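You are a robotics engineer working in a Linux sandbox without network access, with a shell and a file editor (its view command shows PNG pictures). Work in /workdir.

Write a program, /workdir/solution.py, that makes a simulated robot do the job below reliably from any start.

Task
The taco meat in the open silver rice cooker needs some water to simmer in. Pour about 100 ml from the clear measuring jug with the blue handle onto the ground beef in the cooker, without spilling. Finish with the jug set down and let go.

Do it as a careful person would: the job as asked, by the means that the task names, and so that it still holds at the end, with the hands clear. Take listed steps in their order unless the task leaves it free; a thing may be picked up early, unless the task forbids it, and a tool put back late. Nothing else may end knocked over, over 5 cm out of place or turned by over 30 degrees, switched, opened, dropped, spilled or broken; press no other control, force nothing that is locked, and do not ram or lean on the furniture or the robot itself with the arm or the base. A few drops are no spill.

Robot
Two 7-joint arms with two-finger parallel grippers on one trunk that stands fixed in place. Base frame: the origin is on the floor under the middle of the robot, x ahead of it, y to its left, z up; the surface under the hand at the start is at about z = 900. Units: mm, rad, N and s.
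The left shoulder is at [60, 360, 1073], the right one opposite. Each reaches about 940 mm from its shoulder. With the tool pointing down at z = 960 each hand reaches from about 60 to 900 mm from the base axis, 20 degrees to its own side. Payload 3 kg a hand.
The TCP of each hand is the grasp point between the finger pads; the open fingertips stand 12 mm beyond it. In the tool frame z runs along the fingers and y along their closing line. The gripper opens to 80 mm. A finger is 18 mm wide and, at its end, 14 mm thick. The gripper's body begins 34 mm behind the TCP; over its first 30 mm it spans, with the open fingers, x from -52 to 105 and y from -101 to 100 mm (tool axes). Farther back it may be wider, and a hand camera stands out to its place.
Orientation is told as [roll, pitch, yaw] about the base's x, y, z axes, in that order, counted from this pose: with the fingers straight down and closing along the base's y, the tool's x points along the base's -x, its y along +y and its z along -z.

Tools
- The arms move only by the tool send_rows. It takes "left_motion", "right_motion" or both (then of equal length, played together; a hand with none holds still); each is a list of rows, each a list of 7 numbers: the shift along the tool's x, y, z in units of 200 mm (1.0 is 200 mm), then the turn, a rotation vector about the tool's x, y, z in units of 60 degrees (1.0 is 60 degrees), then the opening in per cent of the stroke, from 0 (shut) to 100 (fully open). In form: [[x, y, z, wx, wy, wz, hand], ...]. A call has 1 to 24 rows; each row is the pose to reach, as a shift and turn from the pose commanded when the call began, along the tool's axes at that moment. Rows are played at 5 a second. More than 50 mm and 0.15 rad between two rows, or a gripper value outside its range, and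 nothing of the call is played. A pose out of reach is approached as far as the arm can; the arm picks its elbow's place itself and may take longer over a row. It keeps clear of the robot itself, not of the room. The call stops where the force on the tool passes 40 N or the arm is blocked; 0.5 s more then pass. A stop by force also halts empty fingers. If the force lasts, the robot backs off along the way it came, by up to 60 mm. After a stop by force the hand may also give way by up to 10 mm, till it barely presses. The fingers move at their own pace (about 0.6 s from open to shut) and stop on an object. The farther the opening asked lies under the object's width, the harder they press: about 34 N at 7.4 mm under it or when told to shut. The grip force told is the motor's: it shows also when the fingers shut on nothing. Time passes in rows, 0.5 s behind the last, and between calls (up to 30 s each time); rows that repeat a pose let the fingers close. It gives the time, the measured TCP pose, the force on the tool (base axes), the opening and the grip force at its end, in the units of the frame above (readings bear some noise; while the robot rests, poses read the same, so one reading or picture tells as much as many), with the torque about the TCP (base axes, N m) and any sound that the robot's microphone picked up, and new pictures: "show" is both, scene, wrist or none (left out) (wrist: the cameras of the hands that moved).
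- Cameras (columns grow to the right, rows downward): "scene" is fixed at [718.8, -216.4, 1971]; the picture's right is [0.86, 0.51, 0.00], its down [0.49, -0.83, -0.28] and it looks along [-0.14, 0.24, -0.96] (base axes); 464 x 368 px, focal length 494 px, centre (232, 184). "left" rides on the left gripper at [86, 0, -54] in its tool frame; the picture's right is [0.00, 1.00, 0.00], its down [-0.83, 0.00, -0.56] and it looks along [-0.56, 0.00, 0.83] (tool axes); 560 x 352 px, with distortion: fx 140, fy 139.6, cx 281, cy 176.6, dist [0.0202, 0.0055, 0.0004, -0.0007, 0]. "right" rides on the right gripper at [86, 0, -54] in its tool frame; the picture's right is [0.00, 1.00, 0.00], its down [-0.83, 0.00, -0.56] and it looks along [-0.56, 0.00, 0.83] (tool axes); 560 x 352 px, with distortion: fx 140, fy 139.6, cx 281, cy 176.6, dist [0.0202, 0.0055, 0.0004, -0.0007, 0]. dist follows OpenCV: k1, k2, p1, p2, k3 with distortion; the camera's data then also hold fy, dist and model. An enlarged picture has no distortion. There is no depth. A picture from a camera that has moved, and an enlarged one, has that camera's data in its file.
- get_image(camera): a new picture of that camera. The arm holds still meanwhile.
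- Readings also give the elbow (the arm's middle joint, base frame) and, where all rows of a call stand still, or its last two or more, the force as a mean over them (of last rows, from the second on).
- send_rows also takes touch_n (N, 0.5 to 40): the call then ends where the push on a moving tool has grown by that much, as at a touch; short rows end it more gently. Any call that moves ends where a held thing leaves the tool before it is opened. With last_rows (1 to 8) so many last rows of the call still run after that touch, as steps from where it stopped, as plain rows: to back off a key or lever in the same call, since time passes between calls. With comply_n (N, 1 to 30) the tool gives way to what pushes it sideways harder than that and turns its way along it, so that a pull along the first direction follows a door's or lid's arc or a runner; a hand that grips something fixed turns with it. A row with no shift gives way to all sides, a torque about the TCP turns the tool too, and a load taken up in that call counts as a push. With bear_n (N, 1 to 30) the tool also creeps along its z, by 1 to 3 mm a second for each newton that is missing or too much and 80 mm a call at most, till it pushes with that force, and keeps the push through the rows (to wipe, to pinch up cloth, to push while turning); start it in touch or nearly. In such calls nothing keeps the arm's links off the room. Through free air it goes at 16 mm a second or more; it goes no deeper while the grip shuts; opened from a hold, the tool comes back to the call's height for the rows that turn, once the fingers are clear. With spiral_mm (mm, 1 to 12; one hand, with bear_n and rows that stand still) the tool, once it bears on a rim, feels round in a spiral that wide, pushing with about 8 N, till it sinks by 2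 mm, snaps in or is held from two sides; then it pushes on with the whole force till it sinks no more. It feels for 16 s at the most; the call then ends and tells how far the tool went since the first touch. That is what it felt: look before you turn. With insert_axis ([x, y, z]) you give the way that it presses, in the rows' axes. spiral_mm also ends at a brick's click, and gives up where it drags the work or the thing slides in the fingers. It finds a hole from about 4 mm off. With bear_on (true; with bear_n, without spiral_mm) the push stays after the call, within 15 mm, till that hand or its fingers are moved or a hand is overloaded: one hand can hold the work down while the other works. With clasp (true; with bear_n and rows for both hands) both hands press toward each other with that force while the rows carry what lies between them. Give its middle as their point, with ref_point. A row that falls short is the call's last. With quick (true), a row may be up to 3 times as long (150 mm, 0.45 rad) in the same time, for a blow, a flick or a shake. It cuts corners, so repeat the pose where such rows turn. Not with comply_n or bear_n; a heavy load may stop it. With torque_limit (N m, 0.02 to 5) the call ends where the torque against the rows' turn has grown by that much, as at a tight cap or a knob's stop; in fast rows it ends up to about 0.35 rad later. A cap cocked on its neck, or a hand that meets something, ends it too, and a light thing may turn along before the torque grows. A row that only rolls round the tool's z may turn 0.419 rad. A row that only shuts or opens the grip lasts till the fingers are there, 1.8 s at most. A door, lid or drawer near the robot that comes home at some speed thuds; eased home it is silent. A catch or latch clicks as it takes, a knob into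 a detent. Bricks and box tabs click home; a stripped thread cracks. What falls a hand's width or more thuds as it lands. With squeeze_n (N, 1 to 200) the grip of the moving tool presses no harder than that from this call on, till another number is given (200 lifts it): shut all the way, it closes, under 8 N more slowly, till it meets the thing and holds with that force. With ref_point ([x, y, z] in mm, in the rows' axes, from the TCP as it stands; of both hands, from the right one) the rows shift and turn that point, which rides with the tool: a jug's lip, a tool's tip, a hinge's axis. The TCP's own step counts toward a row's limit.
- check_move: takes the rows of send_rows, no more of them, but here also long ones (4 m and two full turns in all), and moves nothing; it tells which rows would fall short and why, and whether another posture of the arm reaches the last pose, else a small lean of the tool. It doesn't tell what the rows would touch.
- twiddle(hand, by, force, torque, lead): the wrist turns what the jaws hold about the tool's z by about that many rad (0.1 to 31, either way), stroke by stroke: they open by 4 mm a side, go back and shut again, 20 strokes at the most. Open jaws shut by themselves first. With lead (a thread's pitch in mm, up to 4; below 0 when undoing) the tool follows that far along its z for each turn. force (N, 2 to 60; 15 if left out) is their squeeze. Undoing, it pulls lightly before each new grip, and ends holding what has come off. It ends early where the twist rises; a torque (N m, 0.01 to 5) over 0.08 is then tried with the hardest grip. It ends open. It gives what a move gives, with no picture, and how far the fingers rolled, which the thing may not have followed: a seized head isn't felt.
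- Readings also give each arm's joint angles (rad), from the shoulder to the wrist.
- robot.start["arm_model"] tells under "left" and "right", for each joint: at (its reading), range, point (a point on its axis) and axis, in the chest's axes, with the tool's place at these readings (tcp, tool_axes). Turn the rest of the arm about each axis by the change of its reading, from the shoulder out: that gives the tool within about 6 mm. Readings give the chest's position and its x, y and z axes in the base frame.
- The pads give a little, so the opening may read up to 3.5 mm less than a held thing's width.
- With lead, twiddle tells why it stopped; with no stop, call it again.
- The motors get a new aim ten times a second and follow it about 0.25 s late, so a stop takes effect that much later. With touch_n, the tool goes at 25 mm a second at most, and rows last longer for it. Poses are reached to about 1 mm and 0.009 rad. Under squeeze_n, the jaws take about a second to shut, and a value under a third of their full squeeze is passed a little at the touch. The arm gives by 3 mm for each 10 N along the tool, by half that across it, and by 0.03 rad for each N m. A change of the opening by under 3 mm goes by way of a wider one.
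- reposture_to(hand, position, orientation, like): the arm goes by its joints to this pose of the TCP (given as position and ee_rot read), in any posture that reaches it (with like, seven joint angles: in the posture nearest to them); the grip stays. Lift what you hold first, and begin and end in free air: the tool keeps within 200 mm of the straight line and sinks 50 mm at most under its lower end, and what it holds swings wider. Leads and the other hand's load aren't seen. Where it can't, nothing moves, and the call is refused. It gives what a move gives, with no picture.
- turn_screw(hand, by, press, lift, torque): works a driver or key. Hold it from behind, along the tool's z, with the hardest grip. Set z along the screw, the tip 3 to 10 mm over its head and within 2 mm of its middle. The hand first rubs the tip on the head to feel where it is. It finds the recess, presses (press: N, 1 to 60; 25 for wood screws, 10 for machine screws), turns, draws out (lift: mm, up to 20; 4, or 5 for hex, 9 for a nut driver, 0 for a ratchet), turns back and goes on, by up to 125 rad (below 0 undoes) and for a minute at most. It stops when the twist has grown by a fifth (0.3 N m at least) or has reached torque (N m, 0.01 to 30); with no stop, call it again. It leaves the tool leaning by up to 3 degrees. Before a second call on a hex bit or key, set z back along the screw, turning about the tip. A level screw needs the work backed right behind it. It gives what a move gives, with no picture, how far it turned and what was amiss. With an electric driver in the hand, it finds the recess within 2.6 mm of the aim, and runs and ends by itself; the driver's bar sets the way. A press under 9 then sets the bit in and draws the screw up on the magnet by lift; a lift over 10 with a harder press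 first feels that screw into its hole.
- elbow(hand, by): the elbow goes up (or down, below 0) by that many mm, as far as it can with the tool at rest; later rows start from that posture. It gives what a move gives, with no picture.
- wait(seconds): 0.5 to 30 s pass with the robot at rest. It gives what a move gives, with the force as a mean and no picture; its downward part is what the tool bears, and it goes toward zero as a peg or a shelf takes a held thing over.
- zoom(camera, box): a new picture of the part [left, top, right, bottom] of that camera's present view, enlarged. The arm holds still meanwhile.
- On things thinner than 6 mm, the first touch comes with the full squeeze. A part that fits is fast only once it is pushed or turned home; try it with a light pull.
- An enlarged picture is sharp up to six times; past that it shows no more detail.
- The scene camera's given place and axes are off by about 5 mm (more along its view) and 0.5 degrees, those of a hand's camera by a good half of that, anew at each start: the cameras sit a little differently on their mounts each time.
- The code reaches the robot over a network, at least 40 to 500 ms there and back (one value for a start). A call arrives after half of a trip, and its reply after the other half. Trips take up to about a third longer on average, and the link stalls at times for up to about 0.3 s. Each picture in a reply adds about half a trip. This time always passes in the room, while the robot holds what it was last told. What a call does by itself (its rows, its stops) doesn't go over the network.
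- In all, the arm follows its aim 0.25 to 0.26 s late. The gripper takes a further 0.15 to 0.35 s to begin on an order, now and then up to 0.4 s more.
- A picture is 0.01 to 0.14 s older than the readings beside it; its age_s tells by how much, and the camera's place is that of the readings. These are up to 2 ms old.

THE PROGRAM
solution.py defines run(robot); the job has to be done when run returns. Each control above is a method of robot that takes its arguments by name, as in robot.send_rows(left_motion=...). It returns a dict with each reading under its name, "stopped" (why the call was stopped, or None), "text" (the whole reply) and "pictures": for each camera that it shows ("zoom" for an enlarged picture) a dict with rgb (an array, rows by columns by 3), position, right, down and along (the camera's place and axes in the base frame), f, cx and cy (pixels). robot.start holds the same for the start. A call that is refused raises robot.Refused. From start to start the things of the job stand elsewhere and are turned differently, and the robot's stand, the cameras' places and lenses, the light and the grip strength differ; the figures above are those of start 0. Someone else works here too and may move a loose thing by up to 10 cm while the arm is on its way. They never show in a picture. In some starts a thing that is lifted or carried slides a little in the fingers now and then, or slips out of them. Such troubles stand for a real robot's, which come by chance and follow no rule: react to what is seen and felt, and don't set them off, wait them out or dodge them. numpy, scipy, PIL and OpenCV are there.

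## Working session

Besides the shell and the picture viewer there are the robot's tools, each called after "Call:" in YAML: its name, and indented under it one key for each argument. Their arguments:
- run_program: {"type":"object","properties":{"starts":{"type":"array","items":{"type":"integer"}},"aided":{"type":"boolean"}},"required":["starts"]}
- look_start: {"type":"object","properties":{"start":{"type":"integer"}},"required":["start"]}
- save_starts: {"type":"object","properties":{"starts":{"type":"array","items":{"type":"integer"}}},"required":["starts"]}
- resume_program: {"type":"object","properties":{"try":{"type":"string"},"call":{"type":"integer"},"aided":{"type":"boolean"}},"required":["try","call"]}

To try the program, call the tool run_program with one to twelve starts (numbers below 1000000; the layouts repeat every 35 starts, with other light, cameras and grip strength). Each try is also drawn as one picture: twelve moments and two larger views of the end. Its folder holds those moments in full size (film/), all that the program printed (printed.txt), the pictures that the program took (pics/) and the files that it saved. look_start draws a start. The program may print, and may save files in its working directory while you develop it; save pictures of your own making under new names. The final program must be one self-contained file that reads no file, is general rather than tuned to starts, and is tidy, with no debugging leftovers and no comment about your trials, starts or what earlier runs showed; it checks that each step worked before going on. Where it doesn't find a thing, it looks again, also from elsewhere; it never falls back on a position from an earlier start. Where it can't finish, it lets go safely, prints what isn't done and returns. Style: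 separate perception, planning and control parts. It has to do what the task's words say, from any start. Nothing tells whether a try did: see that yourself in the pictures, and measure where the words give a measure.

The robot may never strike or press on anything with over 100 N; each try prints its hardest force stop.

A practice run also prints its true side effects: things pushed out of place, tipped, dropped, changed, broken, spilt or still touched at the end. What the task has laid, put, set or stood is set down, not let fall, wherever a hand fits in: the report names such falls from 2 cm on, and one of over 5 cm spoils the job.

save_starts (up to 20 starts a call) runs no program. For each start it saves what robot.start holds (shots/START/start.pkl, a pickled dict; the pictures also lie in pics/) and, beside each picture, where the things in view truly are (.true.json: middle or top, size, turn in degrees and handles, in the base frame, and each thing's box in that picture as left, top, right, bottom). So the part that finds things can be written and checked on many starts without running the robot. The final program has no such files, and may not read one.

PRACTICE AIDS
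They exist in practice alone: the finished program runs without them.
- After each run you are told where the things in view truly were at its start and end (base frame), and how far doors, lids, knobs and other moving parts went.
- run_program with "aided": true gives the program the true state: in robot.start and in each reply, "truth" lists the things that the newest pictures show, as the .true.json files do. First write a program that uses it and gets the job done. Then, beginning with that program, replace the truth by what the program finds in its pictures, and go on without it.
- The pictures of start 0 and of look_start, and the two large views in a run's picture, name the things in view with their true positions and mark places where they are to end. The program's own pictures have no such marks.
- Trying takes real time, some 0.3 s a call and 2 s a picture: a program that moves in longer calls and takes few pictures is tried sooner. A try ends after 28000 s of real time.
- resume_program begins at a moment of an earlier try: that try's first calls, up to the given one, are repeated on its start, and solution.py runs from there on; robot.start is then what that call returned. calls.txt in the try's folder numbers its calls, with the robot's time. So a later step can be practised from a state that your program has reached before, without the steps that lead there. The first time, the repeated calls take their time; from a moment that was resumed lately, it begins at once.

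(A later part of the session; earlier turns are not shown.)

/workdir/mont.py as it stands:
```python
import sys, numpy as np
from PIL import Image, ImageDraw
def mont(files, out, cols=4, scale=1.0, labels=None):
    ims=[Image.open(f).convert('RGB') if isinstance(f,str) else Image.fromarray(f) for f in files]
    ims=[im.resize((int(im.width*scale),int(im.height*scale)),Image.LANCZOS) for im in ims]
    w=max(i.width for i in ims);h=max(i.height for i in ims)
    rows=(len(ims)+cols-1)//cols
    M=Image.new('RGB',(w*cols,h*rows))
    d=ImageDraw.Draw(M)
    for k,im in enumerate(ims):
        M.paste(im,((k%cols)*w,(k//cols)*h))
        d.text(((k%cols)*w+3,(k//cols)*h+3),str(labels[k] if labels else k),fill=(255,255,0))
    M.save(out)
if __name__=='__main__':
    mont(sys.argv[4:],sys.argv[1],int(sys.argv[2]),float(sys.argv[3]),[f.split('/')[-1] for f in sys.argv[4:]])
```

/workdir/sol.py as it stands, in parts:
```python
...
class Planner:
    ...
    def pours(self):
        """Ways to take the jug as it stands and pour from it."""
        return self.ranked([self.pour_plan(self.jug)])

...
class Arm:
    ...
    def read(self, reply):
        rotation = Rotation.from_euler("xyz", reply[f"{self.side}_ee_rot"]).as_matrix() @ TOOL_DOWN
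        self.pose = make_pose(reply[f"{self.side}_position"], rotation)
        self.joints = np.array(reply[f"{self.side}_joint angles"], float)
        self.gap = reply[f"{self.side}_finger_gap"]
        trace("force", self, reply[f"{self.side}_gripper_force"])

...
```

Call:
run_program:
  starts: [1063,1066,1067,1069,1070,1071,1072,1073,1076,1077,1081,1084]

```text
start 1063: the program ran to its end; ended at 345 s after 164 calls; force stops 0; side effects: none; picture: runs/031_start1063/film.png
truly, at the start (base frame, mm): measuring jug middle [555.0, 107.0, 973.0], turned 77.0 degrees; inner pot middle [825.0, 18.0, 998.0], turned -124.0 degrees; lid release button middle [735.0, 80.0, 1028.0], slid to -0.0 (shut 0.0, open 4.0)
truly, at the end (base frame, mm): measuring jug middle [539.0, 88.0, 973.0], turned 118.0 degrees; inner pot middle [825.0, 18.0, 998.0], turned -124.0 degrees
truly, parts that move: lid release button slides from 0 (shut) to 4 (open) mm: -0 at the start, -0 to -0 on the way, -0 at the end; orange air fryer heat dial turns from 0 (shut) to 240 (open) degrees: 0 at the start, 0 to 0 on the way, 0 at the end; orange air fryer timer dial turns from 0 (shut) to 240 (open) degrees: 0 at the start, 0 to 0 on the way, 0 at the end; rice cooker lid turns from 0 (shut) to 91 (open) degrees: 91 at the start, 91 to 91 on the way, 91 at the end; cook button slides from 0 (shut) to 2 (open) mm: -0 at the start, -0 to -0 on the way, -0 at the end; warm button slides from 0 (shut) to 2 (open) mm: -0 at the start, -0 to -0 on the way, -0 at the end
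Done: about 102 ml poured by weight; the jug stands on the counter.

start 1066: the program ran to its end; ended at 337 s after 130 calls; force stops 0; side effects: none; picture: runs/031_start1066/film.png
truly, at the start (base frame, mm): measuring jug middle [489.0, -118.0, 973.0], turned 96.0 degrees; inner pot middle [875.0, 68.0, 998.0], turned -125.0 degrees; black air fryer plug middle [640.0, -538.0, 1062.0], turned 180.0 degrees
truly, at the end (base frame, mm): measuring jug middle [484.0, -115.0, 973.0], turned 95.0 degrees; inner pot middle [875.0, 68.0, 998.0], turned -125.0 degrees
truly, parts that move: lid release button slides from 0 (shut) to 4 (open) mm: -0 at the start, -0 to -0 on the way, -0 at the end; cook button slides from 0 (shut) to 2 (open) mm: -0 at the start, -0 to -0 on the way, -0 at the end; warm button slides from 0 (shut) to 2 (open) mm: -0 at the start, -0 to -0 on the way, -0 at the end; orange air fryer timer dial turns from 0 (shut) to 240 (open) degrees: 0 at the start, 0 to 0 on the way, 0 at the end; rice cooker lid turns from 0 (shut) to 91 (open) degrees: 91 at the start, 91 to 91 on the way, 91 at the end; orange air fryer heat dial turns from 0 (shut) to 240 (open) degrees: 0 at the start, 0 to 0 on the way, 0 at the end
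Done: about 106 ml poured by weight; the jug stands on the counter.

start 1067: the program ran to its end; ended at 319 s after 143 calls; force stops 0; side effects: none; picture: runs/031_start1067/film.png
truly, at the start (base frame, mm): measuring jug middle [402.0, 31.0, 973.0], turned 52.0 degrees; inner pot middle [825.0, 18.0, 998.0], turned -125.0 degrees; lid release button middle [735.0, 80.0, 1028.0], slid to -0.0 (shut 0.0, open 4.0); rice cooker lid middle [935.0, -58.0, 1166.0], turned to 91.0 degrees (shut 0.0, open 91.0)
truly, at the end (base frame, mm): measuring jug middle [507.0, 48.0, 973.0], turned 125.0 degrees; inner pot middle [825.0, 18.0, 998.0], turned -125.0 degrees
truly, parts that move: lid release button slides from 0 (shut) to 4 (open) mm: -0 at the start, -0 to -0 on the way, -0 at the end; rice cooker lid turns from 0 (shut) to 91 (open) degrees: 91 at the start, 91 to 91 on the way, 91 at the end; cook button slides from 0 (shut) to 2 (open) mm: -0 at the start, -0 to -0 on the way, -0 at the end; warm button slides from 0 (shut) to 2 (open) mm: -0 at the start, -0 to -0 on the way, -0 at the end; orange air fryer timer dial turns from 0 (shut) to 240 (open) degrees: 0 at the start, 0 to 0 on the way, 0 at the end; orange air fryer heat dial turns from 0 (shut) to 240 (open) degrees: 0 at the start, 0 to 0 on the way, 0 at the end
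Done: about 97 ml poured by weight; the jug stands on the counter.

start 1069: the program ran to its end; ended at 355 s after 163 calls; force stops 0; side effects: none; picture: runs/031_start1069/film.png
truly, at the start (base frame, mm): measuring jug middle [493.0, -224.0, 973.0], turned -51.0 degrees; inner pot middle [825.0, 18.0, 998.0], turned -124.0 degrees; lid release button middle [735.0, 80.0, 1028.0], slid to -0.0 (shut 0.0, open 4.0); black air fryer plug middle [590.0, -588.0, 1062.0], turned -180.0 degrees
truly, at the end (base frame, mm): measuring jug middle [494.0, 9.0, 973.0], turned 177.0 degrees; inner pot middle [825.0, 18.0, 998.0], turned -124.0 degrees
truly, parts that move: lid release button slides from 0 (shut) to 4 (open) mm: -0 at the start, -0 to -0 on the way, -0 at the end; black air fryer heat dial turns from 0 (shut) to 240 (open) degrees: 0 at the start, 0 to 0 on the way, 0 at the end; cook button slides from 0 (shut) to 2 (open) mm: -0 at the start, -0 to -0 on the way, -0 at the end; warm button slides from 0 (shut) to 2 (open) mm: -0 at the start, -0 to -0 on the way, -0 at the end; orange air fryer timer dial turns from 0 (shut) to 240 (open) degrees: 0 at the start, 0 to 0 on the way, 0 at the end; orange air fryer heat dial turns from 0 (shut) to 240 (open) degrees: 0 at the start, 0 to 0 on the way, 0 at the end; rice cooker lid turns from 0 (shut) to 91 (open) degrees: 91 at the start, 91 to 91 on the way, 91 at the end
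Done: about 105 ml poured by weight; the jug stands on the counter.

start 1070: the program ran to its end; ended at 384 s after 160 calls; force stops 0; side effects: none; picture: runs/031_start1070/film.png
truly, at the start (base frame, mm): measuring jug middle [461.0, 43.0, 973.0], turned -24.0 degrees; inner pot middle [775.0, 18.0, 998.0], turned -124.0 degrees; lid release button middle [685.0, 80.0, 1028.0], slid to -0.0 (shut 0.0, open 4.0); orange air fryer heat dial middle [874.0, 258.0, 1167.0], turned to 0.0 degrees (shut 0.0, open 240.0); potato wedge bag middle [708.0, 271.0, 920.0]; small bowl middle [570.0, 495.0, 920.0], turned -90.0 degrees; orange air fryer timer dial middle [903.0, 134.0, 1167.0], turned to 0.0 degrees (shut 0.0, open 240.0)
truly, at the end (base frame, mm): measuring jug middle [444.0, 77.0, 973.0], turned 174.0 degrees; inner pot middle [775.0, 18.0, 998.0], turned -124.0 degrees
truly, parts that move: lid release button slides from 0 (shut) to 4 (open) mm: -0 at the start, -0 to -0 on the way, -0 at the end; orange air fryer heat dial turns from 0 (shut) to 240 (open) degrees: 0 at the start, 0 to 0 on the way, 0 at the end; orange air fryer timer dial turns from 0 (shut) to 240 (open) degrees: 0 at the start, 0 to 0 on the way, 0 at the end; rice cooker lid turns from 0 (shut) to 91 (open) degrees: 91 at the start, 91 to 91 on the way, 91 at the end; cook button slides from 0 (shut) to 2 (open) mm: -0 at the start, -0 to -0 on the way, -0 at the end; warm button slides from 0 (shut) to 2 (open) mm: -0 at the start, -0 to -0 on the way, -0 at the end
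Done: about 101 ml poured by weight; the jug stands on the counter.

start 1071: the program ran to its end; ended at 323 s after 128 calls; force stops 0; side effects: none; picture: runs/031_start1071/film.png
truly, at the start (base frame, mm): measuring jug middle [451.0, 95.0, 973.0], turned 166.0 degrees; inner pot middle [825.0, 68.0, 998.0], turned -124.0 degrees; lid release button middle [735.0, 130.0, 1028.0], slid to -0.0 (shut 0.0, open 4.0); orange air fryer heat dial middle [924.0, 308.0, 1167.0], turned to 0.0 degrees (shut 0.0, open 240.0); orange air fryer timer dial middle [953.0, 184.0, 1167.0], turned to 0.0 degrees (shut 0.0, open 240.0)
truly, at the end (base frame, mm): measuring jug middle [440.0, 72.0, 973.0], turned 161.0 degrees; inner pot middle [825.0, 68.0, 998.0], turned -124.0 degrees; black air fryer plug middle [590.0, -538.0, 1062.0], turned -180.0 degrees
truly, parts that move: lid release button slides from 0 (shut) to 4 (open) mm: -0 at the start, -0 to -0 on the way, -0 at the end; orange air fryer heat dial turns from 0 (shut) to 240 (open) degrees: 0 at the start, 0 to 0 on the way, 0 at the end; orange air fryer timer dial turns from 0 (shut) to 240 (open) degrees: 0 at the start, 0 to 0 on the way, 0 at the end; cook button slides from 0 (shut) to 2 (open) mm: -0 at the start, -0 to -0 on the way, -0 at the end; warm button slides from 0 (shut) to 2 (open) mm: -0 at the start, -0 to -0 on the way, -0 at the end; rice cooker lid turns from 0 (shut) to 91 (open) degrees: 91 at the start, 91 to 91 on the way, 91 at the end
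Done: about 99 ml poured by weight; the jug stands on the counter.

start 1072: the program ran to its end; ended at 352 s after 150 calls; force stops 0; side effects: none; picture: runs/031_start1072/film.png
truly, at the start (base frame, mm): measuring jug middle [475.0, -145.0, 973.0], turned -115.0 degrees; inner pot middle [825.0, 18.0, 998.0], turned -125.0 degrees; lid release button middle [735.0, 80.0, 1028.0], slid to -0.0 (shut 0.0, open 4.0)
truly, at the end (base frame, mm): measuring jug middle [528.0, -31.0, 973.0], turned 127.0 degrees; inner pot middle [825.0, 18.0, 998.0], turned -125.0 degrees
truly, parts that move: lid release button slides from 0 (shut) to 4 (open) mm: -0 at the start, -0 to -0 on the way, -0 at the end; cook button slides from 0 (shut) to 2 (open) mm: -0 at the start, -0 to -0 on the way, -0 at the end; warm button slides from 0 (shut) to 2 (open) mm: -0 at the start, -0 to -0 on the way, -0 at the end; rice cooker lid turns from 0 (shut) to 91 (open) degrees: 91 at the start, 91 to 91 on the way, 91 at the end; orange air fryer timer dial turns from 0 (shut) to 240 (open) degrees: 0 at the start, 0 to 0 on the way, 0 at the end; orange air fryer heat dial turns from 0 (shut) to 240 (open) degrees: 0 at the start, 0 to 0 on the way, 0 at the end
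Done: about 106 ml poured by weight; the jug stands on the counter.

start 1073: the program ran to its end; ended at 369 s after 157 calls; force stops 0; side effects: none; picture: runs/031_start1073/film.png
truly, at the start (base frame, mm): measuring jug middle [323.0, 143.0, 973.0], turned 168.0 degrees; inner pot middle [775.0, 68.0, 998.0], turned -125.0 degrees; rice cooker lid middle [885.0, -8.0, 1166.0], turned to 91.0 degrees (shut 0.0, open 91.0); lid release button middle [685.0, 130.0, 1028.0], slid to -0.0 (shut 0.0, open 4.0)
truly, at the end (base frame, mm): measuring jug middle [441.0, 109.0, 973.0], turned 160.0 degrees; inner pot middle [775.0, 68.0, 998.0], turned -125.0 degrees; black air fryer plug middle [540.0, -538.0, 1062.0], turned 180.0 degrees
truly, parts that move: rice cooker lid turns from 0 (shut) to 91 (open) degrees: 91 at the start, 91 to 91 on the way, 91 at the end; lid release button slides from 0 (shut) to 4 (open) mm: -0 at the start, -0 to -0 on the way, -0 at the end; linen drawer slides from 0 (shut) to 340 (open) mm: 0 at the start, 0 to 0 on the way, 0 at the end; cook button slides from 0 (shut) to 2 (open) mm: -0 at the start, -0 to -0 on the way, -0 at the end; warm button slides from 0 (shut) to 2 (open) mm: -0 at the start, -0 to -0 on the way, -0 at the end; orange air fryer timer dial turns from 0 (shut) to 240 (open) degrees: 0 at the start, 0 to 0 on the way, 0 at the end; orange air fryer heat dial turns from 0 (shut) to 240 (open) degrees: 0 at the start, 0 to 0 on the way, 0 at the end
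Done: about 100 ml poured by weight; the jug stands on the counter.

start 1076: the program ran to its end; ended at 353 s after 159 calls; force stops 0; side effects: none; picture: runs/031_start1076/film.png
truly, at the start (base frame, mm): measuring jug middle [458.0, -187.0, 973.0], turned -96.0 degrees; inner pot middle [825.0, -32.0, 998.0], turned -124.0 degrees; black air fryer plug middle [590.0, -638.0, 1062.0], turned -180.0 degrees; cooking spoon middle [705.0, -365.0, 915.0], turned 68.0 degrees; black air fryer heat dial middle [961.0, -418.0, 1149.0], turned to 0.0 degrees (shut 0.0, open 240.0)
truly, at the end (base frame, mm): measuring jug middle [527.0, -20.0, 973.0], turned 149.0 degrees; inner pot middle [825.0, -32.0, 998.0], turned -124.0 degrees
truly, parts that move: black air fryer heat dial turns from 0 (shut) to 240 (open) degrees: 0 at the start, 0 to 0 on the way, 0 at the end; lid release button slides from 0 (shut) to 4 (open) mm: -0 at the start, -0 to -0 on the way, -0 at the end; cook button slides from 0 (shut) to 2 (open) mm: -0 at the start, -0 to -0 on the way, -0 at the end; warm button slides from 0 (shut) to 2 (open) mm: -0 at the start, -0 to -0 on the way, -0 at the end; orange air fryer timer dial turns from 0 (shut) to 240 (open) degrees: 0 at the start, 0 to 0 on the way, 0 at the end; orange air fryer heat dial turns from 0 (shut) to 240 (open) degrees: 0 at the start, 0 to 0 on the way, 0 at the end; rice cooker lid turns from 0 (shut) to 91 (open) degrees: 91 at the start, 91 to 91 on the way, 91 at the end
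Done: about 107 ml poured by weight; the jug stands on the counter.

start 1077: the program ran to its end; ended at 364 s after 164 calls; force stops 0; side effects: none; picture: runs/031_start1077/film.png
truly, at the start (base frame, mm): measuring jug middle [539.0, 197.0, 973.0], turned -37.0 degrees; inner pot middle [875.0, 68.0, 998.0], turned -124.0 degrees; lid release button middle [785.0, 130.0, 1028.0], slid to -0.0 (shut 0.0, open 4.0)
truly, at the end (base frame, mm): measuring jug middle [496.0, 93.0, 973.0], turned -172.0 degrees; inner pot middle [875.0, 68.0, 998.0], turned -124.0 degrees
truly, parts that move: lid release button slides from 0 (shut) to 4 (open) mm: -0 at the start, -0 to -0 on the way, -0 at the end; orange air fryer heat dial turns from 0 (shut) to 240 (open) degrees: 0 at the start, 0 to 0 on the way, 0 at the end; orange air fryer timer dial turns from 0 (shut) to 240 (open) degrees: 0 at the start, 0 to 0 on the way, 0 at the end; rice cooker lid turns from 0 (shut) to 91 (open) degrees: 91 at the start, 91 to 91 on the way, 91 at the end; cook button slides from 0 (shut) to 2 (open) mm: -0 at the start, -0 to -0 on the way, -0 at the end; warm button slides from 0 (shut) to 2 (open) mm: -0 at the start, -0 to -0 on the way, -0 at the end
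Done: about 93 ml poured by weight; the jug stands on the counter.

start 1081: the program ran to its end; ended at 377 s after 169 calls; force stops 0; side effects: none; picture: runs/031_start1081/film.png
truly, at the start (base frame, mm): measuring jug middle [589.0, 96.0, 973.0], turned -78.0 degrees; inner pot middle [875.0, -32.0, 998.0], turned -124.0 degrees; lid release button middle [785.0, 30.0, 1028.0], slid to -0.0 (shut 0.0, open 4.0)
truly, at the end (base frame, mm): measuring jug middle [531.0, 117.0, 973.0], turned 178.0 degrees; inner pot middle [875.0, -32.0, 998.0], turned -124.0 degrees
truly, parts that move: lid release button slides from 0 (shut) to 4 (open) mm: -0 at the start, -0 to -0 on the way, -0 at the end; orange air fryer timer dial turns from 0 (shut) to 240 (open) degrees: 0 at the start, 0 to 0 on the way, 0 at the end; orange air fryer heat dial turns from 0 (shut) to 240 (open) degrees: 0 at the start, 0 to 0 on the way, 0 at the end; rice cooker lid turns from 0 (shut) to 91 (open) degrees: 91 at the start, 91 to 91 on the way, 91 at the end; cook button slides from 0 (shut) to 2 (open) mm: -0 at the start, -0 to -0 on the way, -0 at the end; warm button slides from 0 (shut) to 2 (open) mm: -0 at the start, -0 to -0 on the way, -0 at the end
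Done: about 107 ml poured by weight; the jug stands on the counter.

start 1084: the program ran to its end; ended at 342 s after 159 calls; force stops 0; side effects: none; picture: runs/031_start1084/film.png
truly, at the start (base frame, mm): measuring jug middle [559.0, -300.0, 973.0], turned -1.0 degrees; inner pot middle [875.0, 18.0, 998.0], turned -125.0 degrees; lid release button middle [785.0, 80.0, 1028.0], slid to -0.0 (shut 0.0, open 4.0); black air fryer plug middle [640.0, -588.0, 1062.0], turned 180.0 degrees
truly, at the end (base frame, mm): measuring jug middle [480.0, -16.0, 973.0], turned 111.0 degrees; inner pot middle [875.0, 18.0, 998.0], turned -125.0 degrees
truly, parts that move: lid release button slides from 0 (shut) to 4 (open) mm: -0 at the start, -0 to -0 on the way, -0 at the end; black air fryer heat dial turns from 0 (shut) to 240 (open) degrees: 0 at the start, 0 to 0 on the way, 0 at the end; black air fryer timer dial turns from 0 (shut) to 240 (open) degrees: 0 at the start, 0 to 0 on the way, 0 at the end; cook button slides from 0 (shut) to 2 (open) mm: -0 at the start, -0 to -0 on the way, -0 at the end; warm button slides from 0 (shut) to 2 (open) mm: -0 at the start, -0 to -0 on the way, -0 at the end; orange air fryer timer dial turns from 0 (shut) to 240 (open) degrees: 0 at the start, 0 to 0 on the way, 0 at the end; orange air fryer heat dial turns from 0 (shut) to 240 (open) degrees: 0 at the start, 0 to 0 on the way, 0 at the end; rice cooker lid turns from 0 (shut) to 91 (open) degrees: 91 at the start, 91 to 91 on the way, 91 at the end
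Done: about 103 ml poured by weight; the jug stands on the counter.
```

```bash
cd /workdir && cp solution.py final_031.py && cat runs/031_*/printed.txt | sort | uniq -c; ls runs/031_start1066 runs/031_start1066/film; ls runs/031_start1066/pics | head -100 | tr '\n' ' '
```

```text
      1 Done: about 100 ml poured by weight; the jug stands on the counter.
      1 Done: about 101 ml poured by weight; the jug stands on the counter.
      1 Done: about 102 ml poured by weight; the jug stands on the counter.
      1 Done: about 103 ml poured by weight; the jug stands on the counter.
      1 Done: about 105 ml poured by weight; the jug stands on the counter.
      2 Done: about 106 ml poured by weight; the jug stands on the counter.
      2 Done: about 107 ml poured by weight; the jug stands on the counter.
      1 Done: about 93 ml poured by weight; the jug stands on the counter.
      1 Done: about 97 ml poured by weight; the jug stands on the counter.
      1 Done: about 99 ml poured by weight; the jug stands on the counter.
runs/031_start1066:
calls.txt
film
film.png
pics
printed.txt
solution.py

runs/031_start1066/film:
00_0s.png
01_18s.png
02_30s.png
03_77s.png
04_124s.png
05_139s.png
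06_173s.png
07_195s.png
08_235s.png
09_280s.png
10_312s.png
11_337s.png
000_left.json 000_left.png 000_right.json 000_right.png 000_scene.json 000_scene.png 003_scene.json 003_scene.png 004_left.json 004_left.png 005_right.json 005_right.png 008_left.json 008_left.png 009_zoom.json 009_zoom.png 010_zoom.json 010_zoom.png 013_left.json 013_left.png 014_zoom.json 014_zoom.png 015_zoom.json 015_zoom.png 020_left.json 020_left.png 021_zoom.json 021_zoom.png 022_zoom.json 022_zoom.png 024_zoom.json 024_zoom.png 025_zoom.json 025_zoom.png 027_left.json 027_left.png 028_zoom.json 028_zoom.png 030_zoom.json 030_zoom.png 039_zoom.json 039_zoom.png 040_zoom.json 040_zoom.png 041_left.json 041_left.png 042_zoom.json 042_zoom.png 043_zoom.json 043_zoom.png 046_left.json 046_left.png 047_zoom.json 047_zoom.png 048_zoom.json 048_zoom.png 060_left.json 060_left.png 061_zoom.json 061_zoom.png 062_zoom.json 062_zoom.png 074_left.json 074_left.png 075_zoom.json 075_zoom.png 076_zoom.json 076_zoom.png 087_left.json 087_left.png 088_zoom.json 088_zoom.png 089_zoom.json 089_zoom.png 115_left.json 115_left.png 117_zoom.json 117_zoom.png 118_zoom.json 118_zoom.png 120_left.json 120_left.png 121_zoom.json 121_zoom.png 122_zoom.json 122_zoom.png 124_left.json 124_left.png 125_zoom.json 125_zoom.png 126_zoom.json 126_zoom.png 154_scene.json 154_scene.png 155_left.json 155_left.png 156_right.json 156_right.png 
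```

View /workdir/runs/031_start1084/film.png

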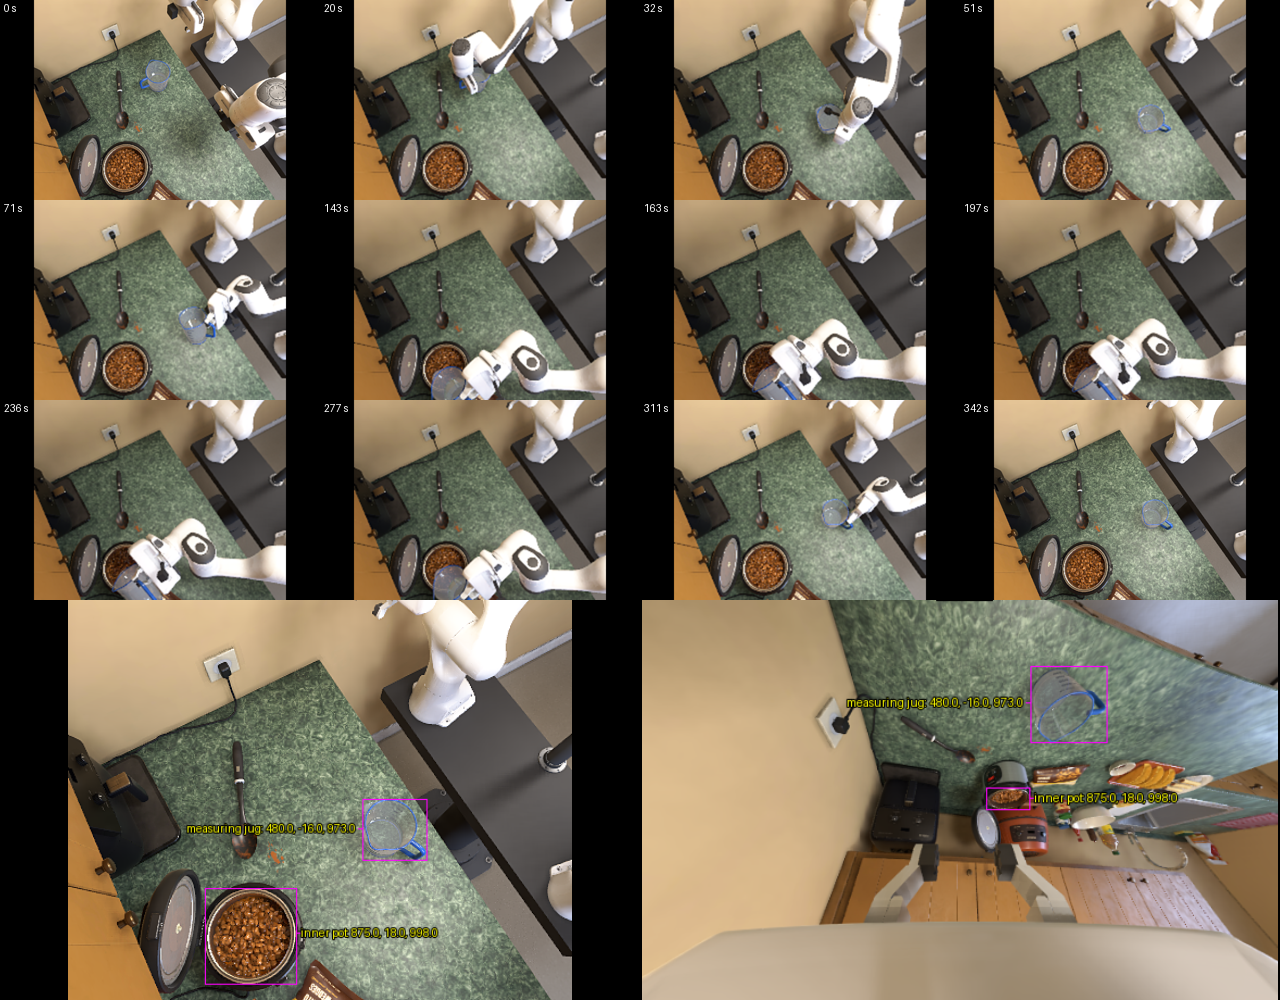

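```bash
cd /workdir && cat > /tmp/m.py <<'EOF'
import sys,glob
sys.path.insert(0,'.')
from mont import mont
b=sys.argv[1]
ds=sorted(glob.glob(f'runs/{b}_*'))
mont([sorted(glob.glob(d+'/film/*'))[-1] for d in ds],'v/ends.png',4,0.85,[d[9:] for d in ds])
P=[]
for d in ds:
    C=open(d+'/calls.txt').read().splitlines()
    left=sorted(glob.glob(d+'/pics/*_left.png'))
    z=sorted(glob.glob(d+'/pics/*_zoom.png'))
    last=left[-5].split('/')[-1][:3]
    P.append([f for f in z if f.split('/')[-1][:3]>last][0])
mont(P,'v/pours.png',4,0.85,[d[9:] for d in ds])
EOF
python3 /tmp/m.py 031
```

```text
(no output)
```

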